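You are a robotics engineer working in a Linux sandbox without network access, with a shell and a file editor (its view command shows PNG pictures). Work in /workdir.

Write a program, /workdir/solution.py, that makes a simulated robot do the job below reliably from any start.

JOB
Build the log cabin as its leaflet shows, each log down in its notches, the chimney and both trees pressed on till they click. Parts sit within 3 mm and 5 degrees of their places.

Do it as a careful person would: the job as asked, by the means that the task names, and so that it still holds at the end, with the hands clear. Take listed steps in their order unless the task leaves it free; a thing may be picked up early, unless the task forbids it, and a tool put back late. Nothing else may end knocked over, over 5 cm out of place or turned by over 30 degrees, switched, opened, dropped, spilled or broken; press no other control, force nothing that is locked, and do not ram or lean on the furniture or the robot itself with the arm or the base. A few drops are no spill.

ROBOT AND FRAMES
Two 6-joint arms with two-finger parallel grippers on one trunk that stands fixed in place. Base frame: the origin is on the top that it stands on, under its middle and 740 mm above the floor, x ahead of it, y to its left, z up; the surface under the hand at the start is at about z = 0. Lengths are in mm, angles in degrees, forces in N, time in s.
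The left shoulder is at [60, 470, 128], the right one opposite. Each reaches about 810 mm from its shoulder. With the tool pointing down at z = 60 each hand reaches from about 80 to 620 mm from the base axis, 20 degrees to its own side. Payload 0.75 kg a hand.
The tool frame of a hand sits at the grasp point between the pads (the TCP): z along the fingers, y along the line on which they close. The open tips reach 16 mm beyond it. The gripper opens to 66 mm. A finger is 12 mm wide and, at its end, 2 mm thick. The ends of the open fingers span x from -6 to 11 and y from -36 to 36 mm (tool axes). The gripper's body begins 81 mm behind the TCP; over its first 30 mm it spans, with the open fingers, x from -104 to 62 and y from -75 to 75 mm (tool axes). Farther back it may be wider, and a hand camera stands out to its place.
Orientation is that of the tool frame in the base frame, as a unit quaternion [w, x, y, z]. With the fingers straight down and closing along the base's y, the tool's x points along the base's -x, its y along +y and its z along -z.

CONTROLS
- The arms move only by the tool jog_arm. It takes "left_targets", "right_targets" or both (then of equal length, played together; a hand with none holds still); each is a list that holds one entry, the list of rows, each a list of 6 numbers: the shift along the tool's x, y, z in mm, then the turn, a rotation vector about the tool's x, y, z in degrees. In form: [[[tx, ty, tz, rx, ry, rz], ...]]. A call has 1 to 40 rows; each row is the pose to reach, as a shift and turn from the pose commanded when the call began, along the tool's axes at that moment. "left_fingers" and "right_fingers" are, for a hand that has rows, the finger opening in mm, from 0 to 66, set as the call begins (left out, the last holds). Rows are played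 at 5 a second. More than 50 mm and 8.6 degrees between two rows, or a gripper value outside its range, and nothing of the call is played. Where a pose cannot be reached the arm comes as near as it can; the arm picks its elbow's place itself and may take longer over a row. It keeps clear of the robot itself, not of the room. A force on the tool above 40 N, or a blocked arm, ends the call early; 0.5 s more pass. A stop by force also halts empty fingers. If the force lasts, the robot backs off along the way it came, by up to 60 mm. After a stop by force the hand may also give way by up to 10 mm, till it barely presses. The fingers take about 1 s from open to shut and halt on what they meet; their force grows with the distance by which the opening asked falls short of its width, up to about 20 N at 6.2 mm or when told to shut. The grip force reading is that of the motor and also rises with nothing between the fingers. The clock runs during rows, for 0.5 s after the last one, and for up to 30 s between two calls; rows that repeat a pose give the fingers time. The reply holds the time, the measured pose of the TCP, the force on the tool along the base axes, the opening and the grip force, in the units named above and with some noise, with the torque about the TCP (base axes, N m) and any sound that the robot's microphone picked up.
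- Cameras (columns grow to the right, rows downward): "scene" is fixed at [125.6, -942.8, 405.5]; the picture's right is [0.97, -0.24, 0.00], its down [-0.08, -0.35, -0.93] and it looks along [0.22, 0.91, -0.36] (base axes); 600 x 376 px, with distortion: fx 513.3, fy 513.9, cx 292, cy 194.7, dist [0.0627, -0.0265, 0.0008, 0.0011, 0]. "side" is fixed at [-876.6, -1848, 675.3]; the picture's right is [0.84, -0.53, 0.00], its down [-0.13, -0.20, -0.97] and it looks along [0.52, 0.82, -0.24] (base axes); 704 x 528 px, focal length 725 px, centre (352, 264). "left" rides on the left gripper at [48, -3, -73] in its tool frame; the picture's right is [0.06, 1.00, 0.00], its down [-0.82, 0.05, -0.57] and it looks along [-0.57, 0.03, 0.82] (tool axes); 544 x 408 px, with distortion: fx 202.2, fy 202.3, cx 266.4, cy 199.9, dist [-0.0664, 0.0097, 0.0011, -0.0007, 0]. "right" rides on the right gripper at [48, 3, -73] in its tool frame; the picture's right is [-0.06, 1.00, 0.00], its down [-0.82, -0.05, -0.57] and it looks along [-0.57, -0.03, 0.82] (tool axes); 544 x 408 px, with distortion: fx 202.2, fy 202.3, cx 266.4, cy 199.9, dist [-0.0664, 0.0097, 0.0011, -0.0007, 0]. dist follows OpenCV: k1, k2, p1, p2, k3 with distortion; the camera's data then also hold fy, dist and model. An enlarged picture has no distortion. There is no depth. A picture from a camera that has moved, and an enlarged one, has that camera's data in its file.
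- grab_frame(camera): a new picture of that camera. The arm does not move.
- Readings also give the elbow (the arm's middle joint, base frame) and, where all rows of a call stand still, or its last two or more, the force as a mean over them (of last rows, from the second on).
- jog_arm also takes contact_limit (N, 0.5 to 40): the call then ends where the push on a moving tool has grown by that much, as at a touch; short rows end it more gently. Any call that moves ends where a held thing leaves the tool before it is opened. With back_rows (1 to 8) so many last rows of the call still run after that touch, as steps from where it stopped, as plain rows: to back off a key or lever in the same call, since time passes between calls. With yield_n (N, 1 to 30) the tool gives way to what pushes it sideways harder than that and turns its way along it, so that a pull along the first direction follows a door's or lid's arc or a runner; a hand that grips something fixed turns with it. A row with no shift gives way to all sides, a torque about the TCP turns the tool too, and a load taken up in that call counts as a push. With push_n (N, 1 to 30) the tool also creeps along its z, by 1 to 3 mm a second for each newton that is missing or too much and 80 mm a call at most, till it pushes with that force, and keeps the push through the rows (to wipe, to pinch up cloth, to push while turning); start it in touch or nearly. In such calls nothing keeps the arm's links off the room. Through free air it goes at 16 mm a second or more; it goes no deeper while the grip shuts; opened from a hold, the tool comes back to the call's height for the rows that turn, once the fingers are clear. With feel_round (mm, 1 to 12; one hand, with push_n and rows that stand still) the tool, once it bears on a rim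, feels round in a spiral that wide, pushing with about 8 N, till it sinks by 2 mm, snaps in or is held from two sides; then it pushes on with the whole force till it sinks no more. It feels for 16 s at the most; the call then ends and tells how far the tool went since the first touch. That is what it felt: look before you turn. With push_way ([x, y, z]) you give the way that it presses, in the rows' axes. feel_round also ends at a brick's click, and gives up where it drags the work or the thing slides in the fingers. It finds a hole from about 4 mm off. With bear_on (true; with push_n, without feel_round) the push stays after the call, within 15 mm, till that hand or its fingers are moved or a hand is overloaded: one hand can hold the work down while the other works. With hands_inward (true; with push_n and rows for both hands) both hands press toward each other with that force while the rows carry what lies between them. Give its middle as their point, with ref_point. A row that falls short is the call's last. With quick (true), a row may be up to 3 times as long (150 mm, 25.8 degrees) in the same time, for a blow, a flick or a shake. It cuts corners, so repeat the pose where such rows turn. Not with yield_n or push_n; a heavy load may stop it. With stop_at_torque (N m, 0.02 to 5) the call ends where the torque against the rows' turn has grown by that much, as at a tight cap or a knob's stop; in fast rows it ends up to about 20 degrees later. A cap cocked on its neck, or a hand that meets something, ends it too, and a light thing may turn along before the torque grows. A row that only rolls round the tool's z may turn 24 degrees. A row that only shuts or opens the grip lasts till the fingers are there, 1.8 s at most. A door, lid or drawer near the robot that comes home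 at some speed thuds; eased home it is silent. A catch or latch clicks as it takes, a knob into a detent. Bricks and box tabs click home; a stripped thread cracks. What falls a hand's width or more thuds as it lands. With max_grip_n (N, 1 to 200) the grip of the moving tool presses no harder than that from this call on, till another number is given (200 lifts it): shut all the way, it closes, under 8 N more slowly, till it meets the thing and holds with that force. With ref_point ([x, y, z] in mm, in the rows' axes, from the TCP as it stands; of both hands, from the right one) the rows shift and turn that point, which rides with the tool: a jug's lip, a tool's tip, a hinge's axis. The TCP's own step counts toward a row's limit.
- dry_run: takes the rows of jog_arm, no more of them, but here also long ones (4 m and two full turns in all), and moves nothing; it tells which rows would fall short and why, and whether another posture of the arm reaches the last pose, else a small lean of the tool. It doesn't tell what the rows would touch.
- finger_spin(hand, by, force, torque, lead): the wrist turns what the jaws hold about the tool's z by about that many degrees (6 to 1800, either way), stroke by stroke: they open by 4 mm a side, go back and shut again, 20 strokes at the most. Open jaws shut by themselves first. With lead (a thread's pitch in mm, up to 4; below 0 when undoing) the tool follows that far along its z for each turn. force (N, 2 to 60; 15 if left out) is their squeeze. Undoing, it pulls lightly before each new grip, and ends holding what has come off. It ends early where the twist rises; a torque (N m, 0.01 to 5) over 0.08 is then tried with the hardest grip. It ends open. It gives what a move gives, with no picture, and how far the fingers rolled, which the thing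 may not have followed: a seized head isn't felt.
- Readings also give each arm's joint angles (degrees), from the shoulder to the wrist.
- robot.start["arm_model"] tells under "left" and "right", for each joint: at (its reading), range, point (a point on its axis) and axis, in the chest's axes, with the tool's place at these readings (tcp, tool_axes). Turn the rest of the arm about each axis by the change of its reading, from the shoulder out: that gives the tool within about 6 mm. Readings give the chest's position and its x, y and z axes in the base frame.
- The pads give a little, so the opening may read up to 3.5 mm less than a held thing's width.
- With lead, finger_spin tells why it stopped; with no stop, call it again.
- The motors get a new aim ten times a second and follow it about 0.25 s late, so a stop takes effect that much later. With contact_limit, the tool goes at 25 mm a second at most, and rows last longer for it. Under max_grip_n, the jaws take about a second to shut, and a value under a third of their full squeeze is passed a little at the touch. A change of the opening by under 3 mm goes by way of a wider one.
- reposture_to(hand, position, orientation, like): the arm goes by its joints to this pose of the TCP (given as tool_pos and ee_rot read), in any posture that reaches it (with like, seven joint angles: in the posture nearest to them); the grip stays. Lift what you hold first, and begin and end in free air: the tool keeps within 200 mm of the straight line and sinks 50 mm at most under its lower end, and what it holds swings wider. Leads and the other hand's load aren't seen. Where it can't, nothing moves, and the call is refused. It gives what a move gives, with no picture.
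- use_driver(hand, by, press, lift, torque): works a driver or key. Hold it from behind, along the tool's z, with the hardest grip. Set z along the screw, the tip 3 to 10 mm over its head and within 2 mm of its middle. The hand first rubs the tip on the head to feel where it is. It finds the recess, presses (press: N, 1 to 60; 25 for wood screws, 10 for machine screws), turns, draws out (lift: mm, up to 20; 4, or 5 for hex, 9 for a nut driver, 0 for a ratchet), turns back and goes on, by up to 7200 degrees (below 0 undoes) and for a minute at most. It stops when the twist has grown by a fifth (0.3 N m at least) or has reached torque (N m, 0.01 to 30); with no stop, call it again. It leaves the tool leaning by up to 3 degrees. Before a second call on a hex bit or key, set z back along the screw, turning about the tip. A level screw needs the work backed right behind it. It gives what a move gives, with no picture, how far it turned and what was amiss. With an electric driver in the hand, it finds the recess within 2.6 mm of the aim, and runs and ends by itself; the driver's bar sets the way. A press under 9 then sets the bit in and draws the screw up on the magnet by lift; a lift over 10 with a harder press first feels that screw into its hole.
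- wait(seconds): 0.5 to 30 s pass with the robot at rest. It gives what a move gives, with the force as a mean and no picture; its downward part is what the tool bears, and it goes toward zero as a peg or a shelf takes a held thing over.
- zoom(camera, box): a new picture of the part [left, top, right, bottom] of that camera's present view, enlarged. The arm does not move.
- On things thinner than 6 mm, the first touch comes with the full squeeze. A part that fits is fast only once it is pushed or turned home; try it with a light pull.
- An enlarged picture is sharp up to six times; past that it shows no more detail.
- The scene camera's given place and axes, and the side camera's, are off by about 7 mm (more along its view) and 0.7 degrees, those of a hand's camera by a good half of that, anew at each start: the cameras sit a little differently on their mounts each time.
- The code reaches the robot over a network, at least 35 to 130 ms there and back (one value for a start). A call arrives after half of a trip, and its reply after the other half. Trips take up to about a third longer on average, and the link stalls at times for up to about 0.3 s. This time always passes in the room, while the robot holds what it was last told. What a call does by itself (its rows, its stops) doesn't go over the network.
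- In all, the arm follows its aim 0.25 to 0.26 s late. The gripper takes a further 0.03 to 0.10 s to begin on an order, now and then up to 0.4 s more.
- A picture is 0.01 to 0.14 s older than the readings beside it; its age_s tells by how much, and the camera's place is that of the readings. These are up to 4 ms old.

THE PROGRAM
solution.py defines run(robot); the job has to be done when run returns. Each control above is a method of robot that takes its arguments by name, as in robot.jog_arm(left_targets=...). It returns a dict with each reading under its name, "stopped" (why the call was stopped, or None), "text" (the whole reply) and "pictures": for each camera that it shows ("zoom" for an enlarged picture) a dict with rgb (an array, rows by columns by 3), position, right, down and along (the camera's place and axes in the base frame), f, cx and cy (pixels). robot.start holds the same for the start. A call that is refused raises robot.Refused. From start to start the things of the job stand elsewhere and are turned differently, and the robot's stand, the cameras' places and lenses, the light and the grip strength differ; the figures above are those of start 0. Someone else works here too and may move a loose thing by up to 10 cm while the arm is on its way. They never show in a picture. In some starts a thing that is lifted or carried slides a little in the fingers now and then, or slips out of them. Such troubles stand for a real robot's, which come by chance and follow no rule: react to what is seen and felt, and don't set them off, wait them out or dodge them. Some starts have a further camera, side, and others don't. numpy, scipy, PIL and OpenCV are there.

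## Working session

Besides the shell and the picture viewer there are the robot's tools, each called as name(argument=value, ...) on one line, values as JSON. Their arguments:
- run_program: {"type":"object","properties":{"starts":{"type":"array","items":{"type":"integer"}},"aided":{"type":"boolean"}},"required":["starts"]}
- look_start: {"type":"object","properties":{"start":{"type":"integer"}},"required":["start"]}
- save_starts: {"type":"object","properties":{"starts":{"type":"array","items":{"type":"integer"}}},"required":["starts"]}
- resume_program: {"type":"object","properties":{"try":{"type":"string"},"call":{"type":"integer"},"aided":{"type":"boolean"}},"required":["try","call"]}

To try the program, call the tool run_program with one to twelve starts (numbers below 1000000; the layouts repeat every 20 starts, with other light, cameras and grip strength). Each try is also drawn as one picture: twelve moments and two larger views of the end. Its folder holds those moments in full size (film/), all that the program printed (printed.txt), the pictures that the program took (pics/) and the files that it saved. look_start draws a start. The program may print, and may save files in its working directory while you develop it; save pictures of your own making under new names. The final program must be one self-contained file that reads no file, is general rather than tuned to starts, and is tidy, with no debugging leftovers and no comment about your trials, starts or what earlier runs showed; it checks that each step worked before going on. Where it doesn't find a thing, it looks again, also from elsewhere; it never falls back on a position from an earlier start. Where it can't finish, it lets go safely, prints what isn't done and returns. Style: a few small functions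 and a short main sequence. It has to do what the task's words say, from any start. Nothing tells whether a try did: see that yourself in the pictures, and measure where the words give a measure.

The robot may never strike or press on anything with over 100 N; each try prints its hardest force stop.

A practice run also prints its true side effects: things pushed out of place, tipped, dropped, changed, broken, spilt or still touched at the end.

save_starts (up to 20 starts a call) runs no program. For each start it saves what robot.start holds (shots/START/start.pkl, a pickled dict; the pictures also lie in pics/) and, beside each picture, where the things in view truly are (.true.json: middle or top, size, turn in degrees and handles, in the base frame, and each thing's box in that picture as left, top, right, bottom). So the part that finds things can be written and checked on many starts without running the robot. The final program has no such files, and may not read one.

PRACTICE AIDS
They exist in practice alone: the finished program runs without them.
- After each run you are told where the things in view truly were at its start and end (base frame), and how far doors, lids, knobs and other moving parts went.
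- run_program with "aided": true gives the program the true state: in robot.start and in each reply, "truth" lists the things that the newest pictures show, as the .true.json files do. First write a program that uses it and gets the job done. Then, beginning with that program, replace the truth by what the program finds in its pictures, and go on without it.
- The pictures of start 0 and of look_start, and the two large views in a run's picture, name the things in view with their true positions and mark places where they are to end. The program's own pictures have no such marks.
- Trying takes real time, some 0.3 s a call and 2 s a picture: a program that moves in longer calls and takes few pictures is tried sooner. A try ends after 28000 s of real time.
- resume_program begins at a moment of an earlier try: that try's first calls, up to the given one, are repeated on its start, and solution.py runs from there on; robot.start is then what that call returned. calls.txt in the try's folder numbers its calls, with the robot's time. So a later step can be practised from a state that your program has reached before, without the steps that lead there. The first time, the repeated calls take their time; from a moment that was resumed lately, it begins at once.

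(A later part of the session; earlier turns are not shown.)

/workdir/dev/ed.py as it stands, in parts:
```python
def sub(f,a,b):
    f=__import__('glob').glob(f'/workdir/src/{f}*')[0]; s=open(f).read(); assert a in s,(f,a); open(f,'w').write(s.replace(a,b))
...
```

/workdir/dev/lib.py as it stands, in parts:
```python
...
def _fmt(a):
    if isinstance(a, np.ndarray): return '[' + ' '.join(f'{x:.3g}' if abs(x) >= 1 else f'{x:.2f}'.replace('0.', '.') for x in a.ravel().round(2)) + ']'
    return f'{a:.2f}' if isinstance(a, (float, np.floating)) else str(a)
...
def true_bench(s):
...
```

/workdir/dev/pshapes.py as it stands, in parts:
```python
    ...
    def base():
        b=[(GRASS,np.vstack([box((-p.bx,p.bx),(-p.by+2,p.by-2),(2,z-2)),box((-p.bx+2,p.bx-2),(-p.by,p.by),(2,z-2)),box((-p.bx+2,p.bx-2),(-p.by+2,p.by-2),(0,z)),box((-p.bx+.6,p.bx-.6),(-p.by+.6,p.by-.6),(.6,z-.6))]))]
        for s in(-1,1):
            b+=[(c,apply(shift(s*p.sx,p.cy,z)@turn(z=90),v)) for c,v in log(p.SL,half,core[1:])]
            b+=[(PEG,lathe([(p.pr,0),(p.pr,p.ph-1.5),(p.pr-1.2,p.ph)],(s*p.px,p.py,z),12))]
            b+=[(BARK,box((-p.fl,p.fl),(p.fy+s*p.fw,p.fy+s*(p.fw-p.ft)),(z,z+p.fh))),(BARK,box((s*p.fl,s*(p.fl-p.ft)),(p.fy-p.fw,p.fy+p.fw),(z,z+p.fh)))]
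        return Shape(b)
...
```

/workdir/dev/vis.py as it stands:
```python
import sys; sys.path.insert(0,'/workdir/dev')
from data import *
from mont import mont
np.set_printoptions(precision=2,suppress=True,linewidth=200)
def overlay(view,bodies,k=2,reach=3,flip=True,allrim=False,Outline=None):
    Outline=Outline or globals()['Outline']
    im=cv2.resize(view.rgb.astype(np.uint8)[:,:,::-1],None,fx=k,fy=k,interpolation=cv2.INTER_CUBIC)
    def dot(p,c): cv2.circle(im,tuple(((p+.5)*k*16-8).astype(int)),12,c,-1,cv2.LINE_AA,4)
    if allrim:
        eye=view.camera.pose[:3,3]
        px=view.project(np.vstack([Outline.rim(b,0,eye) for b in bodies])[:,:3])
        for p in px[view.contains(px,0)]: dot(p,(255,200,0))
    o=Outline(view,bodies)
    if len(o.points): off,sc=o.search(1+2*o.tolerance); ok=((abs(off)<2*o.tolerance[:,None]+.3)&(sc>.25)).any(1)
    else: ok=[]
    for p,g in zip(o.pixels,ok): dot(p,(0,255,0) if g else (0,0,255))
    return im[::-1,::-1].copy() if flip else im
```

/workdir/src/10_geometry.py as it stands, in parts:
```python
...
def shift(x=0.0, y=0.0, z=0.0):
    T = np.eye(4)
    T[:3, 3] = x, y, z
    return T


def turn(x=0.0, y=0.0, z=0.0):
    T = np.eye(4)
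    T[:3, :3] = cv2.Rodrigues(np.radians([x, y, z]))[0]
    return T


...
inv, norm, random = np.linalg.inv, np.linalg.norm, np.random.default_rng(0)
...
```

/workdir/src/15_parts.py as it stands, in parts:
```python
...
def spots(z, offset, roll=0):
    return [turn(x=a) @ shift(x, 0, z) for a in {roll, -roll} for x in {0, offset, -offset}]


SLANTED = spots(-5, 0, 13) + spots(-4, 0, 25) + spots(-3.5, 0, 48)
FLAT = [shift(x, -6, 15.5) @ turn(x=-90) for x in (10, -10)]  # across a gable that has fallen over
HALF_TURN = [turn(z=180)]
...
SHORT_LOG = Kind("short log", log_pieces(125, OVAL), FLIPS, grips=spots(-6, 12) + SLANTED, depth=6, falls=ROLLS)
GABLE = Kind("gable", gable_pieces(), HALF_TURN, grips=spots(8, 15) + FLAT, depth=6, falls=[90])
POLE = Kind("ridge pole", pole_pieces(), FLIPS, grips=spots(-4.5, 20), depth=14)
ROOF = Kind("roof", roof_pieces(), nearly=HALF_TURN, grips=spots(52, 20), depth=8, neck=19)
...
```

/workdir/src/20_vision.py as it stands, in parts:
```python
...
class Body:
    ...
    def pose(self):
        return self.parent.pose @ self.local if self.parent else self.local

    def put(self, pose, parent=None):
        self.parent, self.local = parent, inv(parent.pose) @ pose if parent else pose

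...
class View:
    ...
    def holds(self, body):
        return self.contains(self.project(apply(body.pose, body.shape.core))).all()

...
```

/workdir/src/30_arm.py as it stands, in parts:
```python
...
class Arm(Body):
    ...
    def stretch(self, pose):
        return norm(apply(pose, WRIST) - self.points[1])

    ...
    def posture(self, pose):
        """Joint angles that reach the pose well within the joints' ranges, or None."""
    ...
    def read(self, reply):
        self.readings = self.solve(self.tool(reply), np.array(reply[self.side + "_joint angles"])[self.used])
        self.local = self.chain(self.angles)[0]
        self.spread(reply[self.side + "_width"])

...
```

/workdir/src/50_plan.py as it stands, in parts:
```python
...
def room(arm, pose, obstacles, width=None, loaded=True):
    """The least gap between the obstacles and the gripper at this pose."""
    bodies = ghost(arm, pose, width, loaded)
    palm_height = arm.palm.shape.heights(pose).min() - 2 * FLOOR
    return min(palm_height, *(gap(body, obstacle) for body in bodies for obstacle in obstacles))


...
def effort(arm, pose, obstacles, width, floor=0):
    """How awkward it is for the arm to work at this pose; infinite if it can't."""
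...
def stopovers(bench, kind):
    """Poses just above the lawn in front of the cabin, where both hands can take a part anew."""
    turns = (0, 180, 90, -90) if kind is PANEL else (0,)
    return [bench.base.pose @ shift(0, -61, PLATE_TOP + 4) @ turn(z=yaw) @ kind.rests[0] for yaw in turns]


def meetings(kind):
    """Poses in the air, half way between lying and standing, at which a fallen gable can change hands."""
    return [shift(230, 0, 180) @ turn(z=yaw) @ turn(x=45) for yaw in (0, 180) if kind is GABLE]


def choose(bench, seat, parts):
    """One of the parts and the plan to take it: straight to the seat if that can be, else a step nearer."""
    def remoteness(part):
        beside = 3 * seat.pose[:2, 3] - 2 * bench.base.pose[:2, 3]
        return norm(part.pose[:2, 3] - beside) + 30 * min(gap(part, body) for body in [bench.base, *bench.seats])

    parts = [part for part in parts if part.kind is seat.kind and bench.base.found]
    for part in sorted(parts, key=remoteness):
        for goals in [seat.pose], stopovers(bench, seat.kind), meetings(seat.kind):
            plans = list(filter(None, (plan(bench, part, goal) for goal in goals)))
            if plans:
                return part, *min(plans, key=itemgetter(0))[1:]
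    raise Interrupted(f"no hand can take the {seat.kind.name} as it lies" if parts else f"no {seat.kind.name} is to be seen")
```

```bash
cd /workdir; cat src/60_task.py; cat dev/tfall.py; cat dev/ed.py dev/build.py
```

```text
# ---------------------------------------------------------------- the steps

GRIPPED = np.array([1.5, 0.5, 1.5, 3, 1.5, 0.7])  # how far a part may shift and turn as the fingers shut
SLID = np.array([4, 0.2, 3, 0.5, 4, 0.3])  # and how far on its way
NUDGED = np.array([5, 5, 4, 4, 4, 4])
LOOKOUTS = [(270, 130, 270), (305, 365, 300), (410, 340, 270), (400, 130, 270), (220, 230, 270), (340, 460, 300)]
TOLERANCE = 2.6, 3, 4.5  # mm beside and above the seat, and degrees
ATTEMPTS = 8


def calibrate(bench, arm):
    """Learn the errors of the arm's joints from views of the base that differ more and more."""
    bench.base.found = False
    for x, y, z, yaw in [(290, 70, 270, 0), (290, 130, 270, 0), (300, 170, 230, -50)]:
        with suppress(Interrupted):
            park(bench, arm.other)
            travel(bench, arm, lookout(arm, x, 35 + y * arm.sign, z, yaw * arm.sign), 66)
            view = bench.look(arm).view
            if not bench.base.found:
                bench.find_base(view)
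    dev('BIAS', arm.bias.sum(0), bench.belief.doubt(arm)[:6])  #DEV


def examine(bench, arm, guess):
    """Look at a fallen part from three sides, to tell which it is and how it has come to lie."""
    middle, sightings = apply(guess.pose, guess.shape.middle), []
    for pose in vantages(bench, arm, middle):
        travel(bench, arm, pose, 66)
        shown = patches(bench.look(arm, guess, 100).view.frozen(), bench.known, [guess.shape.colour])
        sightings += islice((patch for patch in shown if norm(np.cross(patch.sight, middle - patch.view.eye)) < 80), 1)
    guesses = bench.guesses(sightings, True) if len(sightings) > 1 else []
    guesses = [part for part in guesses if any(patch.view.holds(part) for patch in sightings)]
    if guesses:
        bench.recognise(guesses, [patch.view for patch in sightings], sightings[-1])


def identify(bench, arm, patch):
    """Find out whether the patch is a missing part. One that has been seen before may have fallen over since."""
    strayed = any(part.quality and part.shape.colour == patch.colour for part in bench.missing)
    guesses = bench.guesses([patch], strayed)
    if guesses and strayed:
        examine(bench, arm, guesses[0])
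    elif guesses and any(not part.quality for part in bench.parts):
        bench.recognise(guesses, [arm.picture(guesses[0])], patch)


def search(bench):
    """Look from one place after another, first where they last were, till the base and all parts are found."""
    places = [(bench.arms[int(y < 0)], x, y, 280) for x, y in (part.pose[:2, 3] for part in bench.missing) if x]
    places += [(arm, x, 35 + y * arm.sign, z)
               for arm, (x, y, z) in [*product(bench.arms, LOOKOUTS[:3]), *product(bench.arms[::-1], LOOKOUTS[3:])]]
    for arm, *place in places:
        if bench.missing and not arm.load:
            with suppress(Interrupted):
                park(bench, arm.other)
                travel(bench, arm, lookout(arm, *place), 66)
                for patch in bench.survey(arm):
                    identify(bench, arm, patch)


def lose(part):
    part.found = isinstance(part.parent, Arm)
    raise Interrupted(f"the {part.kind.name} is not where it was")


def approach(bench, arm, part, hold):
    """Bring the open fingers round the part, looking at it on the way."""
    planned = part.pose
    above = part.shape.heights(planned).max() - (planned @ hold)[2, 3] + 24
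    travel(bench, arm, arm.backed_off(planned @ hold, HOVER), opening(arm, part, hold))
    bench.belief.loosen(part, SLID if part.parent else NUDGED * LEVEL / 3)
    if not bench.confirm(bench.look(arm), part, NUDGED * LEVEL, 0.85):
        lose(part)
    if misfit(part, planned)[0] > 12:
        raise Interrupted(f"the {part.kind.name} has moved")
    for height, trust in (above, 1), (2, 0):
        arm.move(arm.backed_off(part.pose @ hold, height), step=12, trust=trust)
        if bench.look(arm).doubts(part, 0.5):
            lose(part)
    arm.settle(part.pose @ hold, 1.3)


def fetch(bench, seat, parts):
    """Pick up one of the parts for the seat, or take it from the other hand."""
    part, arm, way, hold = choose(bench, seat, parts)
    giver, width = part.parent, part.kind.width(hold)
    part.put(way, giver)
    approach(bench, arm, part, hold)
    arm.grip(0)
    dev('GRIPPED', arm.width, width, between(part.pose @ hold, arm.pose))  #DEV
    if not width - 7 < arm.width < width:
        arm.grip(opening(arm, part, hold))
        lose(part)
    x, _, z, _, pitch, _ = motion_of(inv(arm.pose) @ part.pose @ hold)
    arm.origin = arm.pose, part.shape.heights(part.pose).min()
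    arm.load, part.parent, part.local = part, arm, motion([x, 0, z, 0, pitch, 0]) @ inv(hold)
    bench.belief.loosen(part, GRIPPED, 0)
    if giver:
        giver.load, arm.origin = None, (stopovers(bench, part.kind)[0] @ hold, PLATE_TOP)
        giver.grip(66)
    (giver or arm).rise(50 if giver else 25)
    return arm


def inspect(bench, arm, part, slack):
    """Measure the part and the cabin with both hands' cameras, and tell whether the watching one bears the part out."""
    bench.belief.loosen(part, slack)
    before = part.local  #DEV
    fit = bench.look(arm.other, part)
    if not bench.confirm(fit, bench.base, NUDGED * LEVEL):
        lose(bench.base)
    borne_out = bench.confirm(fit, part, 2 * SLID if arm.load else NUDGED)
    bench.look(arm)
    dev('inspect', between(before, part.local), 'doubt', bench.belief.doubt(part), borne_out)  #DEV
    return borne_out


def over(arm, seat, height):
    """The pose of the hand at which its part is this far above the seat."""
    return shift(z=height) @ seat.pose @ inv(arm.load.local)


def align(bench, arm, seat):
    """Bring the held part to just above where it would meet its seat, measuring and correcting in turn."""
    height = seat.kind.depth + 3
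    arm.move(over(arm, seat, height + 4), trust=1)
    for within in np.linspace(0.8, 1.4, 5):
        if not inspect(bench, arm, arm.load, SLID / 4):
            lose(arm.load)
        dev('OVER', between(over(arm, seat, height) @ arm.load.local, arm.load.pose))  #DEV
        if arm.is_at(over(arm, seat, height), within):
            return
        arm.settle(over(arm, seat, height), within - 0.1)


def lower(bench, arm, seat):
    """Bring the held part straight down till it all but rests in its seat, and anew if it strays on the way."""
    part = arm.load
    for within in 1.4, 1.7, np.inf:
        align(bench, arm, seat)
        arm.move(shift(z=(4 if part.kind.clicks else 0.5) - seat.error(part)[1]) @ arm.pose, step=5)
        inspect(bench, arm, part, SLID / 2)
        dev('DOWN', between(seat.pose, part.pose), arm.clicked)  #DEV
        if part.kind.clicks or seat.error(part)[0] < within:
            return
        arm.rise(part.kind.depth + 10)


def press(arm):
    """Push the held part down, harder each time, till it clicks."""
    for force in 8, 11, 14:
        if not arm.clicked:
            pose = arm.pose  #DEV
            reply = arm.jog(np.zeros((8, 6)), push_n=force, push_way=(-arm.pose[2, :3]).tolist())
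            dev('PUSH', force, arm.pose[:3, 3] - pose[:3, 3], between(pose, arm.pose)[3:], reply['stopped'], reply.get(arm.side + '_mean force'))  #DEV


def release(bench, arm):
    """Open the fingers and take them up clear of the part."""
    part = arm.load
    arm.grip(arm.width + 10)
    part.put(part.pose)
    arm.load = None
    bench.belief.loosen(part, NUDGED / 3, 0)
    arm.rise(part.shape.heights(part.pose).max() - arm.pose[2, 3] + 40)


def place(bench, arm, seat):
    """Set the held part into its seat, let go and see that it sits there."""
    part, arm.clicked = arm.load, False
    travel(bench, arm, arm.raised(over(arm, seat, part.kind.depth + 25), 0))
    watch(bench, arm.other, seat)
    inspect(bench, arm, part, SLID)
    lower(bench, arm, seat)
    if part.kind.clicks and seat.error(part)[1] < 8:
        press(arm)
        inspect(bench, arm, part, SLID / 2)
    if seat.error(part)[1] > 3.5 and not (part.kind.clicks and arm.clicked):
        raise Interrupted(f"the {part.kind.name} did not go down")
    release(bench, arm)
    part.put(part.pose, seat.parent)
    inspect(bench, arm, part, np.zeros(6))
    dev('PLACED', part.kind.name, between(seat.pose, part.pose))  #DEV
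    if not part.kind.clicks and (seat.error(part) > TOLERANCE).any():
        part.put(part.pose)
        raise Interrupted(f"the {part.kind.name} does not sit right")
    seat.part = part


def set_down(bench, arm, pose, floor):
    """Put the held part down below this pose of the hand, on a floor of that height."""
    park(bench, arm.other)
    travel(bench, arm, arm.raised(pose, pose[2, 3] + floor + 20 - arm.load.shape.heights(pose @ arm.load.local).min()))
    bench.look(arm)
    arm.move(shift(z=floor - 1 - arm.load.shape.heights(arm.load.pose).min()) @ arm.pose, step=5)
    release(bench, arm)


def can_bring(bench, arm, goal):
    """Whether the hand can bring its part to the goal as it holds it."""
    pose = goal @ inv(arm.load.local)
    return arm.posture(pose) is not None and room(arm, pose, bench.standing, loaded=False) > -1


def advance(bench, seat):
    """Bring a part into the seat, or else to a place from which it can be taken better."""
    arm = next((arm for arm in bench.arms if arm.load), None) or fetch(bench, seat, bench.loose)
    if can_bring(bench, arm, seat.pose):
        return place(bench, arm, seat)
    for goal in stopovers(bench, seat.kind):
        if can_bring(bench, arm, goal):
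            return set_down(bench, arm, goal @ inv(arm.load.local), PLATE_TOP)
    for goal in meetings(seat.kind):
        if can_bring(bench, arm, goal):
            park(bench, arm.other)
            travel(bench, arm, goal @ inv(arm.load.local))
            bench.belief.loosen(arm.load, SLID)
            bench.look(arm)
            return fetch(bench, seat, [arm.load])
    set_down(bench, arm, *arm.origin)


def recover(bench, afresh):
    """Lift the hands off the work and note what has left the fingers. To begin afresh, put back what is held."""
    for arm in bench.arms:
        part = arm.load
        with suppress(Interrupted):
            if arm.pose[2, 3] < 190:
                arm.rise(40)
        if part and arm.width < 7:
            part.put(part.pose)
            part.found, arm.load = False, None
        elif part and afresh and bench.base.found:
            with suppress(Interrupted):
                set_down(bench, arm, *arm.origin)
                part.found = False


def fill(bench, seat):
    """Try till a part sits in the seat, and tell whether one does."""
    for attempt in range(ATTEMPTS):
        try:
            advance(bench, seat)
        except Interrupted as reason:
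            dev('INTERRUPTED', reason)  #DEV
            recover(bench, afresh=attempt % 3 == 2)
            search(bench)
        if seat.part:
            return True
    return False


def withdraw(bench):
    for arm in bench.arms:
        with suppress(Interrupted):
            if arm.load:
                set_down(bench, arm, *arm.origin)
            park(bench, arm)


def run(robot):
    bench = Bench(robot)
    for arm in bench.arms[::-1]:
        calibrate(bench, arm)
    search(bench)
    for seat in bench.seats:
        if not fill(bench, seat):
            break
    withdraw(bench)
    undone = [seat.kind.name for seat in bench.seats if not seat.part]
    print("Not done: " + ", ".join(undone) if undone else "The cabin is built.")
# offline planner test for fallen parts: tfall.py KIND shots...
exec(open('/workdir/dev/lib.py').read())
_dev=dev
def dev(*a,**k):
    if 'v' in sys.argv: _dev(*a)
kind=globals()[sys.argv[1]]; rng=np.random.default_rng(1)
for s in [int(x) for x in sys.argv[2:] if x.isdigit()]:
  for which in [i for i,(k,_) in enumerate(LEAFLET) if k is kind][-2:]:
    b=true_bench(s); b.seats[-3].parent=next(p for p in b.parts if p.kind is ROOF)
    for a in b.arms: a.reaches=lambda pose,w,a=a: norm(pose[:2,3]-a.points[0,:2])>125+w/2
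    for seat in b.seats[:which+1]:
        part=min((p for p in b.loose if p.kind is seat.kind),key=lambda p:norm(p.pose[:2,3]-3*seat.pose[:2,3]+2*b.base.pose[:2,3]))
        if seat is not b.seats[which]: part.put(seat.pose,b.base); seat.part=part
    P=part.pose; out=[]
    for trial in range(6):
        while True:
            yaw=rng.uniform(0,360) if kind.clicks else yaw_of(P)+180*(trial%2)+rng.normal()*30
            part.put(shift(*(P[:2,3]+rng.uniform(.1,.5)*(seat.pose[:2,3]-P[:2,3])+rng.normal(size=2)*15),9)@turn(z=yaw)@kind.rests[1+rng.integers(len(kind.rests)-1)]@kind.nearly[trial//2%len(kind.nearly)])
            if all(gap(part,p)>0 for p in b.standing if p is not part): break
        log=[]; t=time.time()
        for step in range(4):
            try: _,arm,way,hold=choose(b,seat,[part])
            except Interrupted: log.append('FAIL'); break
            for a in b.arms: a.load=None
            arm.load,part.parent,part.local=part,arm,inv(hold); arm.spread(kind.width(hold))
            if can_bring(b,arm,seat.pose): log.append(arm.side[0]+':seat'); break
            g=[g for g in stopovers(b,kind) if can_bring(b,arm,g)]
            if g: log.append(arm.side[0]+':stop'); arm.load=None; part.put(shift(z=-4)@g[0]); continue
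            g=[g for g in meetings(kind) if can_bring(b,arm,g)]
            arm.local=g[0]@hold; log.append(arm.side[0]+':meet')
        for a in b.arms: a.load=None
        out.append('>'.join(log)+f'({time.time()-t:.0f})')
    print(s,which,*out)
def sub(f,a,b):
    f=__import__('glob').glob(f'/workdir/src/{f}*')[0]; s=open(f).read(); assert a in s,(f,a); open(f,'w').write(s.replace(a,b))
def cut(f,a,b,new):
    f=__import__('glob').glob(f'/workdir/src/{f}*')[0]; s=open(f).read(); i=s.index(a); j=s.index(b,i) if b else len(s); open(f,'w').write(s[:i]+new+s[j:])
import glob,sys,re
src=''.join(open(f).read() for f in sorted(glob.glob('/workdir/src/*.py')))
if sys.argv[1:2]==['final']:
    src=''.join(l for l in src.splitlines(True) if not l.rstrip().endswith('#DEV'))
else:
    src+=''.join(open(f).read() for f in sys.argv[1:])+open('/workdir/dev/rec.py').read()
compile(src,'solution.py','exec'); open('/workdir/solution.py','w').write(src); print(src.count('\n'),'lines')
```

```bash
cd /workdir; export OMP_NUM_THREADS=1; cat dev/lib.py dev/rec.py dev/x1.py; timeout 500 python3 dev/tfall.py GABLE 3 v 2>&1 | cut -c1-260 | head -40
```

```text
import glob,sys,time
sys.path.insert(0,'/workdir/dev')
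for _f in sorted(glob.glob('/workdir/src/*.py')): exec(compile(open(_f).read(),_f,'exec'))
exec(open('/workdir/dev/vis.py').read())
KIND={'cabin base':(BASE,-15),'long log':(LONG_LOG,0),'short log':(SHORT_LOG,0),'gable':(GABLE,-15.5),'ridge pole':(POLE,0),'cabin door panel':(PANEL,0),'cabin roof':(ROOF,-37.2)}
def true_pose(t): return shift(*t['centre'])@turn(z=t['yaw'])@shift(z=KIND[t['name']][1])
def dec(r):
    r=dict(r); r['pictures']={k:dict(v,rgb=cv2.imdecode(v['rgb'],1)) for k,v in r.get('pictures',{}).items()}; return r
def _fmt(a):
    if isinstance(a, np.ndarray): return '[' + ' '.join(f'{x:.3g}' if abs(x) >= 1 else f'{x:.2f}'.replace('0.', '.') for x in a.ravel().round(2)) + ']'
    return f'{a:.2f}' if isinstance(a, (float, np.floating)) else str(a)
def dev(*a,state=None): print(*map(_fmt,a))
def true_bench(s):
    d,T=shot(s)
    class Rb: start=d
    b=Bench(Rb); b.base.local=true_pose(T[0]); b.parts=[Part(KIND[t['name']][0],true_pose(t)) for t in T[1:]]
    B=shift(*T[-1]['centre'][:2],9)@turn(z=T[-1]['yaw'])@shift(-60,5)
    b.parts+=[Part(TREE,B@shift(-125,-125)),Part(TREE,B@shift(-50,-125)),Part(CHIMNEY,B@shift(25,-125))]
    for p in [b.base]+b.parts: p.found=True
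    return b


# ---- development only
import pickle as _pickle, time as _time
class _Rec:
    def __init__(s, robot):
        s._r = robot; s.start = robot.start; s.Refused = robot.Refused; s.f = open('log.pkl', 'wb'); s.n = 0; s.t = 0
        s.txt = open('dev.txt', 'w'); s.states = open('states.pkl', 'wb'); s.truth = None
        s.put('start', {}, robot.start)
    def put(s, name, kw, r):
        for v in r.get('pictures', {}).values(): v['n'] = s.n
        q = dict(r); q['pictures'] = {k: dict(v, rgb=cv2.imencode('.png', v['rgb'])[1]) for k, v in r.get('pictures', {}).items()}
        _pickle.dump((name, kw, q), s.f); s.f.flush(); s.t = r.get('time_s', s.t); s.truth = r.get('truth') or s.truth
        if r.get('stopped'): dev('STOP', r['stopped'])
        for line in r['text'].split('\n'):
            if 'sound' in line or 'heard' in line: dev('SOUND', line)
    def __getattr__(s, name):
        def call(**kw):
            r = getattr(s._r, name)(**kw); s.n += 1; s.put(name, kw, r); return r
        return call
np.set_printoptions(precision=2, suppress=True, linewidth=200)
def _fmt(a):
    if isinstance(a, np.ndarray): return '[' + ' '.join(f'{x:.3g}' if abs(x) >= 1 else f'{x:.2f}'.replace('0.', '.') for x in a.ravel().round(2)) + ']'
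    return f'{a:.2f}' if isinstance(a, (float, np.floating)) else str(a)
def dev(*a, state=None):
    line = ' '.join([f'{REC.n:4d} {REC.t:4.0f}', *map(_fmt, a)]); print(line, file=REC.txt, flush=True)
    if a[0] in ('INTERRUPTED',): print(line[:150], flush=True)
    if state:
        bench, views, part = state
        _pickle.dump(dict(n=REC.n, base=bench.base.pose, part=bench.parts.index(part) if part in bench.parts else -1,
                          parts=[(p.kind.name, p.pose, 'base' if p.rides_on(bench.base) else next((a.side for a in bench.arms if a.load is p), None), p.found) for p in bench.parts], cov=bench.belief.covariance.astype('f4'),
                          seats=[bench.parts.index(s.part) if s.part else -1 for s in bench.seats],
                          arms=[(a.pose, a.camera.local, a.width, a.colours, a.bias, a.readings) for a in bench.arms],
                          views=[(v.n, v.camera.pose) for v in views]), REC.states); REC.states.flush()
_view_init = View.__init__
def _vi(self, picture, *a): _view_init(self, picture, *a); self.n = picture.get('n')
View.__init__ = _vi
_run = run
def run(robot):
    global REC
    REC = _Rec(robot)
    _run(REC)

_bi = Bench.__init__
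def _b2(self, robot):
    _bi(self, robot); self.seats = [s for s in self.seats if s.kind in (PANEL, TREE)]
Bench.__init__ = _b2
PLAN gable 152.22 left hold [-6.75 9.4 15.5] z [.00 -.71 -.71] x [-1 -.00 -.00] [29 14 111 -.00 54 -48] [64 5 102 32 36 44]
PLAN gable 152.95 left hold [-14.2 9.41 15.5] z [.17 -.70 -.70] x [.98 .12 .12] [16 19 104 -8 64 -41] [70 2 105 9 27 -112]
PLAN gable 6.73 right hold [-20.8 .00 22] z [.50 .61 -.61] x [.87 -.35 .35] [49 18 86 54 74 20] [82 -1 112 -52 31 -49]
PLAN gable 152.34 left hold [-6.75 9.4 15.5] z [.00 -.71 -.71] x [-1 -.00 -.00] [2 12 115 -.00 53 -75] [64 5 102 32 36 44]
PLAN gable 152.53 left hold [13.2 9.4 15.5] z [.00 -.71 -.71] x [-1 -.00 -.00] [20 15 110 .00 55 89] [61 6 100 34 38 41]
PLAN gable 99.95 right hold [-20.8 .00 22] z [.50 .61 -.61] x [.87 -.35 .35] [82 -1 112 -52 31 -49] [82 -1 112 -52 31 -49]
PLAN gable 152.33 left hold [-6.75 9.4 15.5] z [.00 -.71 -.71] x [-1 -.00 -.00] [14 9 119 -.00 52 -73] [64 5 102 32 36 44]
PLAN gable 152.65 left hold [13.2 9.4 15.5] z [.00 -.71 -.71] x [-1 -.00 -.00] [5 18 105 .00 57 97] [61 6 100 34 38 41]
PLAN gable 99.95 right hold [-20.8 .00 22] z [.50 .61 -.61] x [.87 -.35 .35] [82 -1 112 -52 31 -49] [82 -1 112 -52 31 -49]
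3 10 l:meet>FAIL(3) l:meet>r:meet>FAIL(4) l:meet>FAIL(3) l:meet>r:meet>FAIL(4) l:meet>FAIL(3) l:meet>r:meet>FAIL(4)
PLAN gable 152.50 right hold [6.75 9.4 15.5] z [-.00 .71 -.71] x [-1 -.00 -.00] [45 37 73 .00 70 37] [64 5 102 32 36 44]
PLAN gable 154.16 right hold [-6.75 9.4 15.5] z [-.00 .71 -.71] x [1 -.00 -.00] [41 43 62 -.00 75 -15] [62 6 100 33 37 -138]
PLAN gable 152.19 right hold [6.75 9.4 15.5] z [-.00 .71 -.71] x [-1 -.00 -.00] [43 35 77 -.00 68 -18] [64 5 102 32 36 44]
PLAN gable 153.14 right hold [-5.76 9.41 15.5] z [.17 .70 -.70] x [.98 -.12 .12] [42 42 65 -3 83 -14] [67 3 104 13 28 -118]
PLAN gable 152.21 right hold [6.75 9.4 15.5] z [-.00 .71 -.71] x [-1 -.00 -.00] [36 32 81 -.00 66 -43] [64 5 102 32 36 44]
PLAN gable 153.26 right hold [-5.76 9.41 15.5] z [.17 .70 -.70] x [.98 -.12 .12] [40 43 63 -3 84 -16] [67 3 104 13 28 -118]
3 11 r:meet>FAIL(3) r:meet>FAIL(4) r:meet>FAIL(5) r:meet>FAIL(4) r:meet>FAIL(4) r:meet>FAIL(4)
```

```bash
cd /workdir; export OMP_NUM_THREADS=1; python3 - <<'E'
exec(open('dev/ed.py').read())
sub('15','FLAT = [shift(x, -6, 15.5) @ turn(x=-90) for x in (10, -10)]  # across a gable that has fallen over','FLAT = [shift(10 * s, -5, 15.5) @ turn(x=-90) @ turn(y=20 * s) for s in (1, -1)]  # across a gable that has fallen over')
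sub('15','grips=spots(8, 15) + FLAT','grips=spots(8, 28) + FLAT')
sub('50','''        for goals in [seat.pose], stopovers(bench, seat.kind), meetings(seat.kind):''','''        for goals in [seat.pose], stopovers(bench, seat.kind), [] if part.parent else meetings(seat.kind):''')
E
timeout 500 python3 dev/tfall.py GABLE 3 v 2>&1 | cut -c1-260 | head -40; python3 dev/tfall.py GABLE 0 1 2 4 5 6 7 2>&1 | cut -c1-260
```

```text
PLAN gable 152.30 left hold [-11.3 10.9 15.5] z [.17 -.70 -.70] x [-.98 -.12 -.12] [25 11 117 11 47 -60] [70 2 105 10 28 67]
PLAN gable 152.40 left hold [-18.3 8.36 15.5] z [.34 -.66 -.66] x [.94 .24 .24] [20 25 98 -14 74 -35] [76 2 107 -24 26 -78]
PLAN gable 152.55 left hold [-11.3 10.9 15.5] z [.17 -.70 -.70] x [-.98 -.12 -.12] [-4 11 117 13 51 -89] [70 2 105 10 28 67]
PLAN gable 152.55 left hold [-18.3 8.36 15.5] z [.34 -.66 -.66] x [.94 .24 .24] [34 18 108 -22 61 -63] [76 2 107 -24 26 -78]
PLAN gable 152.54 left hold [-11.3 10.9 15.5] z [.17 -.70 -.70] x [-.98 -.12 -.12] [7 8 121 13 50 -88] [70 2 105 10 28 67]
PLAN gable 152.51 left hold [-18.3 8.36 15.5] z [.34 -.66 -.66] x [.94 .24 .24] [19 23 100 -21 66 -59] [76 2 107 -24 26 -78]
3 10 l:meet>FAIL(1) l:meet>FAIL(1) l:meet>FAIL(1) l:meet>FAIL(1) l:meet>FAIL(2) l:meet>FAIL(1)
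PLAN gable 152.50 right hold [11.3 10.9 15.5] z [.17 .70 -.70] x [-.98 .12 -.12] [48 31 84 -8 58 44] [70 2 105 10 28 67]
PLAN gable 8.69 left hold [-33.8 .00 22] z [.50 .05 -.87] x [.86 .09 .50] [48 20 84 54 75 20] [71 39 58 -30 77 -97]
PLAN gable 154.89 right hold [-10.3 10.8 15.5] z [-.00 .71 -.71] x [1 -.00 -.00] [40 42 63 -.00 75 -15] [61 6 100 33 38 -138]
PLAN gable 8.81 left hold [-33.8 .00 22] z [.50 .05 -.87] x [.86 .09 .50] [84 -1 113 -53 33 -47] [71 39 58 -30 77 -97]
PLAN gable 152.21 right hold [11.3 10.9 15.5] z [.17 .70 -.70] x [-.98 .12 -.12] [41 28 88 4 54 -21] [70 2 105 10 28 67]
PLAN gable 8.69 left hold [-33.8 .00 22] z [.50 .05 -.87] x [.86 .09 .50] [48 20 84 54 75 20] [71 39 58 -30 77 -97]
PLAN gable 154.33 right hold [17.7 9.8 15.5] z [.17 .70 -.70] x [.98 -.12 .12] [43 47 54 -2 88 -14] [71 2 106 8 27 -111]
PLAN gable 8.69 left hold [-33.8 .00 22] z [.50 .05 -.87] x [.86 .09 .50] [48 20 84 54 75 20] [71 39 58 -30 77 -97]
PLAN gable 152.26 right hold [11.3 10.9 15.5] z [.17 .70 -.70] x [-.98 .12 -.12] [33 28 90 9 56 -51] [70 2 105 10 28 67]
PLAN gable 8.69 left hold [-33.8 .00 22] z [.50 .05 -.87] x [.86 .09 .50] [48 20 84 54 75 20] [71 39 58 -30 77 -97]
PLAN gable 154.52 right hold [16.8 10.8 15.5] z [.00 .71 -.71] x [1 -.00 -.00] [39 40 67 -.00 73 -17] [65 3 103 31 35 -134]
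PLAN gable 8.69 left hold [-33.8 .00 22] z [.50 .05 -.87] x [.86 .09 .50] [48 20 84 54 75 20] [71 39 58 -30 77 -97]
3 11 r:meet>l:seat(1) r:meet>l:seat(1) r:meet>l:seat(1) r:meet>l:seat(1) r:meet>l:seat(2) r:meet>l:seat(1)
0 10 l:meet>FAIL(1) l:meet>FAIL(1) l:meet>FAIL(1) l:meet>FAIL(1) l:meet>FAIL(1) l:meet>FAIL(1)
0 11 r:meet>l:seat(1) r:meet>l:seat(1) r:meet>l:seat(2) r:meet>l:seat(1) r:meet>l:seat(1) r:meet>l:seat(1)
1 10 l:meet>FAIL(1) l:meet>FAIL(1) l:meet>FAIL(1) l:meet>FAIL(1) l:meet>FAIL(1) l:meet>FAIL(1)
1 11 r:meet>l:seat(1) r:meet>l:seat(1) r:meet>l:seat(1) r:meet>l:seat(1) r:meet>l:seat(1) r:meet>l:seat(1)
2 10 l:meet>FAIL(2) l:meet>FAIL(1) l:meet>FAIL(1) l:meet>FAIL(1) l:meet>FAIL(2) l:meet>FAIL(2)
2 11 r:meet>l:seat(1) r:meet>l:seat(1) r:meet>l:seat(1) r:meet>l:seat(1) r:meet>l:seat(1) r:meet>l:seat(1)
4 10 l:meet>FAIL(1) l:meet>FAIL(1) l:meet>FAIL(1) l:meet>FAIL(1) l:meet>FAIL(1) l:meet>FAIL(1)
4 11 r:meet>l:seat(1) r:meet>l:seat(1) r:meet>l:seat(1) r:meet>l:seat(1) r:meet>l:seat(1) r:meet>l:seat(1)
5 10 l:meet>FAIL(2) l:meet>FAIL(2) l:meet>FAIL(1) l:meet>FAIL(1) l:meet>FAIL(1) l:meet>FAIL(1)
5 11 r:meet>l:seat(1) r:meet>l:seat(1) r:meet>l:seat(1) r:meet>l:seat(1) r:meet>l:seat(1) r:meet>l:seat(1)
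6 10 l:meet>FAIL(1) l:meet>FAIL(1) l:meet>FAIL(1) l:meet>FAIL(1) l:meet>FAIL(1) l:meet>FAIL(1)
6 11 r:meet>l:seat(1) r:meet>l:seat(1) r:meet>l:seat(1) r:meet>l:seat(1) r:meet>l:seat(1) r:meet>l:seat(1)
7 10 l:meet>FAIL(1) l:meet>FAIL(1) l:meet>FAIL(1) l:meet>FAIL(1) l:meet>FAIL(1) l:meet>FAIL(1)
7 11 r:meet>l:seat(1) r:meet>l:seat(1) r:meet>l:seat(1) r:meet>l:seat(1) r:meet>l:seat(1) r:meet>l:seat(1)
```

```bash
cd /workdir; grep -l "left the\|leaves the\|slipped" runs/*/dev.txt; grep -h "STOP" runs/*/dev.txt | cut -c1-150 | sort -k3 | awk '{$1="";$2="";print}' | sort | uniq -c | sort -rn | head -20; cat dev/sum.py dev/acc.py dev/hist.py | head -80
```

```text
runs/013_start0/dev.txt
runs/017_start6/dev.txt
runs/018_start21/dev.txt
runs/018_start23/dev.txt
runs/018_start31/dev.txt
      6   STOP stopped in row 10 (right hand): it sank and bears again, or is held from two sides; the commanded pose is now the measured one
      5   STOP stopped in row 4 (left hand): the arm was blocked (upper arm on something outside); the commanded pose is now the measured one
      2   STOP stopped in row 11 (left hand): the held thing left the tool; the commanded pose is now the measured one
      1   STOP stopped in row 7 (right hand): the force on the tool passed its limit at 42 N (the readings are from after the stop); the commanded pos
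      1   STOP stopped in row 7 (left hand): the arm was blocked (upper arm on something outside); the commanded pose is now the measured one
      1   STOP stopped in row 6 (right hand): the force on the tool passed its limit at 54 N (the readings are from after the stop); the commanded pos
      1   STOP stopped in row 6 (right hand): the force on the tool passed its limit at 40 N (the readings are from after the stop); the commanded pos
      1   STOP stopped in row 6 (left hand): the arm was blocked (upper arm on something outside); the commanded pose is now the measured one
      1   STOP stopped in row 5 (left hand): the arm was blocked (upper arm on something outside); the commanded pose is now the measured one
      1   STOP stopped in row 4 (right hand): the force on the tool passed its limit at 54 N (the readings are from after the stop); the commanded pos
      1   STOP stopped in row 4 (left hand): the arm was blocked; the commanded pose is now the measured one
      1   STOP stopped in row 3 (left hand): the arm was blocked (upper arm on something outside); the commanded pose is now the measured one
      1   STOP stopped in row 22 (right hand): the force on the tool passed its limit at 49 N (the readings are from after the stop); the commanded po
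      1   STOP stopped in row 21 (right hand): the force on the tool passed its limit at 40 N (the readings are from after the stop); the commanded po
      1   STOP stopped in row 14 (left hand): the held thing left the tool; the commanded pose is now the measured one
      1   STOP stopped in row 14 (left hand): the arm was blocked (arm near the other arm); the commanded pose is now the measured one
      1   STOP stopped in row 10 (right hand): the held thing left the tool; the commanded pose is now the measured one
      1   STOP stopped in row 1 (left hand): the held thing left the tool; the commanded pose is now the measured one
# compact summary of runs: usage sum.py 015 [keys]
import sys,glob,re
keys=sys.argv[2:] or ['INTERRUPTED','STOP','SOUND','CONFIRM']
for d in sorted(glob.glob(f'/workdir/runs/{sys.argv[1]}*')):
    L=open(d+'/dev.txt').read().splitlines(); print('==',d.split('/')[-1],L[-1][:10],'placed',sum('PLACED' in l for l in L))
    for l in L:
        if any(k in l for k in keys): print(l[:170])
# acc.py 017 : true final offsets from the seats (x y z yaw tilt) and the program's estimates at release
exec(open('/workdir/dev/lib.py').read())
for d in sorted(glob.glob(f'/workdir/runs/{sys.argv[1]}*')):
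    run=d.split('/')[-1]; last={}; B=None
    for n,k,r in load(run):
        T=[t for t in r.get('truth') or [] if 'centre' in t and t['name'] in KIND]
        for t in T:
            if t['name']=='cabin base': B=true_pose(t)
        for t in T:
            for i,(kind,place) in enumerate(LEAFLET):
                e=(inv(B)@true_pose(t))[:3,3]-place[:3,3]
                if KIND[t['name']][0] is kind and norm(e)<11: last[i]=np.r_[e,(t['yaw']-yaw_of(B)+45)%90-45,t.get('tilt',0)]
    print(run,' '.join(f"{norm(last[i][:3]):.1f}"+('!' if abs(last[i][3:]).max()>2 else '') if i in last else '-' for i in range(15)))
    if 'v' in sys.argv:
        for i in last:
            if norm(last[i][:3])>2: print('   ',i,LEAFLET[i][0].name,_fmt(last[i]))
# hist.py RUN : for each seat: last OVER, DOWN, PLACED estimates, final estimate and mean truth
exec(open('/workdir/dev/show.py').read().split("if __name__")[0])
import re
for run in sys.argv[1:]:
    L=open(f'/workdir/runs/{run}/dev.txt').read().splitlines(); rows=[]; cur={}; ns=0
    for l in L:
        if 'settle' in l: ns+=1
        for k in ('OVER','DOWN','PLACED'):
            if f' {k} ' in l: cur[k]=np.array(re.search(r'\[(.*?)\]',l).group(1).split(),float)
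        if 'PLACED' in l: rows.append((int(l.split()[0]),l.split('PLACED ')[1].split(' [')[0],dict(cur),ns)); ns=0
    st=states(run)[-1]; B=st['base']; print(run)
    f=lambda v:' '.join(f'{x:5.1f}' for x in v)
    for i,(n,name,c,ns) in enumerate(rows):
        e=between(B@LEAFLET[i][1],st['parts'][st['seats'][i]][1]) if i<15 and st['seats'][i]>=0 else np.zeros(6)
        print(f'{n:4d} {name:10s} s{ns:2d} over',f(c['OVER'][[0,1,5]]),'| down',f(c['DOWN'][[0,1,2,3,4,5]]),'| placed',f(c['PLACED'][[0,1,2,5]]),'| end',f(e[[0,1,2,5]]))
```

```bash
cd /workdir; export OMP_NUM_THREADS=1; cat > /tmp/t.py <<'E'
exec(open('/workdir/dev/lib.py').read())
b=true_bench(3); b.seats[-3].parent=next(p for p in b.parts if p.kind is ROOF)
which=10
for seat in b.seats[:which+1]:
    part=min((p for p in b.loose if p.kind is seat.kind),key=lambda p:norm(p.pose[:2,3]-3*seat.pose[:2,3]+2*b.base.pose[:2,3]))
    if seat is not b.seats[which]: part.put(seat.pose,b.base); seat.part=part
g=stopovers(b,GABLE)[0]; arm=b.arms[1]; others=[p for p in b.standing if p is not part]
print(g)
for hold,cost in holds(GABLE):
    if cost<50:
        p=g@hold
        print(_fmt(hold[:3,3]),_fmt(p[:3,2]),_fmt(p[:3,0]),round(cost,1),arm.posture(p) is not None,round(arm.stretch(p)),round(room(arm,p,others,30),1),round(effort(arm,p,others,30),1))
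E
python3 /tmp/t.py | awk '{print}' | head -70
```

```text
[[  0.1    0.99   0.   275.33]
 [ -0.99   0.1    0.    29.62]
 [  0.     0.     1.    34.  ]
 [  0.     0.     0.     1.  ]]
[-2.51 .00 23.9] [.08 -.76 -.64] [-.07 .64 -.77] 6.2 False 687 -9.6 inf
[-6.69 .00 19] [.08 -.76 -.64] [.07 -.64 .77] 6.2 False 690 -11.3 inf
[-1.37 .00 24.9] [.07 -.64 -.77] [-.08 .76 -.64] 4.0 False 666 -7.2 inf
[-6.35 .00 20.7] [.07 -.64 -.77] [.08 -.76 .64] 4.0 False 670 -7.3 inf
[-.19 .00 25.3] [.05 -.50 -.87] [-.09 .86 -.50] 2.2 False 642 -6.2 inf
[-5.81 .00 22] [.05 -.50 -.87] [.09 -.86 .50] 2.2 False 646 -6.0 inf
[1 .00 25.2] [.04 -.34 -.94] [-.10 .93 -.34] 1.0 False 615 -5.3 inf
[-5.11 .00 22.9] [.04 -.34 -.94] [.10 -.93 .34] 1.0 False 620 -5.4 inf
[2.16 .00 24.5] [.02 -.17 -.98] [-.10 .98 -.17] 0.2 True 587 -2.5 inf
[-4.24 .00 23.4] [.02 -.17 -.98] [.10 -.98 .17] 0.2 False 592 -2.5 inf
[3.25 .00 23.4] [.00 -.00 -1] [-.10 .99 -.00] 0.0 True 556 -1.4 inf
[-3.25 .00 23.4] [.00 -.00 -1] [.10 -.99 .00] 0.0 True 562 -1.4 inf
[4.24 .00 23.4] [-.02 .17 -.98] [-.10 .98 .17] 0.2 True 526 -2.5 inf
[-2.16 .00 24.5] [-.02 .17 -.98] [.10 -.98 -.17] 0.2 True 531 -2.3 inf
[5.11 .00 22.9] [-.04 .34 -.94] [-.10 .93 .34] 1.0 True 495 -5.4 inf
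[-1 .00 25.2] [-.04 .34 -.94] [.10 -.93 -.34] 1.0 True 501 -5.3 inf
[5.81 .00 22] [-.05 .50 -.87] [-.09 .86 .50] 2.2 True 466 -6.0 inf
[.19 .00 25.3] [-.05 .50 -.87] [.09 -.86 -.50] 2.2 True 471 -6.2 inf
[6.35 .00 20.7] [-.07 .64 -.77] [-.08 .76 .64] 4.0 True 439 -7.3 inf
[1.37 .00 24.9] [-.07 .64 -.77] [.08 -.76 -.64] 4.0 True 444 -7.2 inf
[6.69 .00 19] [-.08 .76 -.64] [-.07 .64 .77] 6.2 True 416 -11.3 inf
[2.51 .00 23.9] [-.08 .76 -.64] [.07 -.64 -.77] 6.2 True 419 -9.6 inf
[25.5 .00 23.9] [.08 -.76 -.64] [-.07 .64 -.77] 9.0 False 661 -8.0 inf
[21.3 .00 19] [.08 -.76 -.64] [.07 -.64 .77] 9.0 False 664 -8.4 inf
[26.6 .00 24.9] [.07 -.64 -.77] [-.08 .76 -.64] 6.8 False 640 -7.2 inf
[21.6 .00 20.7] [.07 -.64 -.77] [.08 -.76 .64] 6.8 False 644 -7.3 inf
[27.8 .00 25.3] [.05 -.50 -.87] [-.09 .86 -.50] 5.0 False 617 -6.3 inf
[22.2 .00 22] [.05 -.50 -.87] [.09 -.86 .50] 5.0 False 621 -6.6 inf
[29 .00 25.2] [.04 -.34 -.94] [-.10 .93 -.34] 3.8 False 591 -5.3 inf
[22.9 .00 22.9] [.04 -.34 -.94] [.10 -.93 .34] 3.8 False 596 -5.4 inf
[30.2 .00 24.5] [.02 -.17 -.98] [-.10 .98 -.17] 3.0 True 563 -2.4 inf
[23.8 .00 23.4] [.02 -.17 -.98] [.10 -.98 .17] 3.0 True 568 -2.5 inf
[31.2 .00 23.4] [.00 -.00 -1] [-.10 .99 -.00] 2.8 True 533 -1.4 inf
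[24.8 .00 23.4] [.00 -.00 -1] [.10 -.99 .00] 2.8 True 538 -1.4 inf
[32.2 .00 23.4] [-.02 .17 -.98] [-.10 .98 .17] 3.0 True 503 -2.4 inf
[25.8 .00 24.5] [-.02 .17 -.98] [.10 -.98 -.17] 3.0 True 508 -2.4 inf
[33.1 .00 22.9] [-.04 .34 -.94] [-.10 .93 .34] 3.8 True 473 -4.6 inf
[27 .00 25.2] [-.04 .34 -.94] [.10 -.93 -.34] 3.8 True 478 -4.5 inf
[33.8 .00 22] [-.05 .50 -.87] [-.09 .86 .50] 5.0 True 444 -9.4 inf
[28.2 .00 25.3] [-.05 .50 -.87] [.09 -.86 -.50] 5.0 True 449 -8.3 inf
[34.4 .00 20.7] [-.07 .64 -.77] [-.08 .76 .64] 6.8 True 418 -11.3 inf
[29.4 .00 24.9] [-.07 .64 -.77] [.08 -.76 -.64] 6.8 True 422 -11.3 inf
[34.7 .00 19] [-.08 .76 -.64] [-.07 .64 .77] 9.0 True 395 -11.3 inf
[30.5 .00 23.9] [-.08 .76 -.64] [.07 -.64 -.77] 9.0 True 399 -11.3 inf
[-30.5 .00 23.9] [.08 -.76 -.64] [-.07 .64 -.77] 9.0 False 712 -11.3 inf
[-34.7 .00 19] [.08 -.76 -.64] [.07 -.64 .77] 9.0 False 716 -11.3 inf
[-29.4 .00 24.9] [.07 -.64 -.77] [-.08 .76 -.64] 6.8 False 691 -11.3 inf
[-34.4 .00 20.7] [.07 -.64 -.77] [.08 -.76 .64] 6.8 False 695 -11.3 inf
[-28.2 .00 25.3] [.05 -.50 -.87] [-.09 .86 -.50] 5.0 False 667 -8.3 inf
[-33.8 .00 22] [.05 -.50 -.87] [.09 -.86 .50] 5.0 False 672 -9.4 inf
[-27 .00 25.2] [.04 -.34 -.94] [-.10 .93 -.34] 3.8 False 640 -4.5 inf
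[-33.1 .00 22.9] [.04 -.34 -.94] [.10 -.93 .34] 3.8 False 645 -4.8 inf
[-25.8 .00 24.5] [.02 -.17 -.98] [-.10 .98 -.17] 3.0 False 611 -2.4 inf
[-32.2 .00 23.4] [.02 -.17 -.98] [.10 -.98 .17] 3.0 False 616 -2.7 inf
[-24.8 .00 23.4] [.00 -.00 -1] [-.10 .99 -.00] 2.8 True 580 -1.4 inf
[-31.2 .00 23.4] [.00 -.00 -1] [.10 -.99 .00] 2.8 True 586 -1.4 inf
[-23.8 .00 23.4] [-.02 .17 -.98] [-.10 .98 .17] 3.0 True 549 -2.6 inf
[-30.2 .00 24.5] [-.02 .17 -.98] [.10 -.98 -.17] 3.0 True 555 -2.3 inf
[-22.9 .00 22.9] [-.04 .34 -.94] [-.10 .93 .34] 3.8 True 518 -5.4 inf
[-29 .00 25.2] [-.04 .34 -.94] [.10 -.93 -.34] 3.8 True 524 -5.3 inf
[-22.2 .00 22] [-.05 .50 -.87] [-.09 .86 .50] 5.0 True 488 -6.6 inf
[-27.8 .00 25.3] [-.05 .50 -.87] [.09 -.86 -.50] 5.0 True 494 -6.3 inf
[-21.6 .00 20.7] [-.07 .64 -.77] [-.08 .76 .64] 6.8 True 461 -7.4 inf
[-26.6 .00 24.9] [-.07 .64 -.77] [.08 -.76 -.64] 6.8 True 466 -7.2 inf
[-21.3 .00 19] [-.08 .76 -.64] [-.07 .64 .77] 9.0 True 437 -8.6 inf
[-25.5 .00 23.9] [-.08 .76 -.64] [.07 -.64 -.77] 9.0 True 441 -8.0 inf
```

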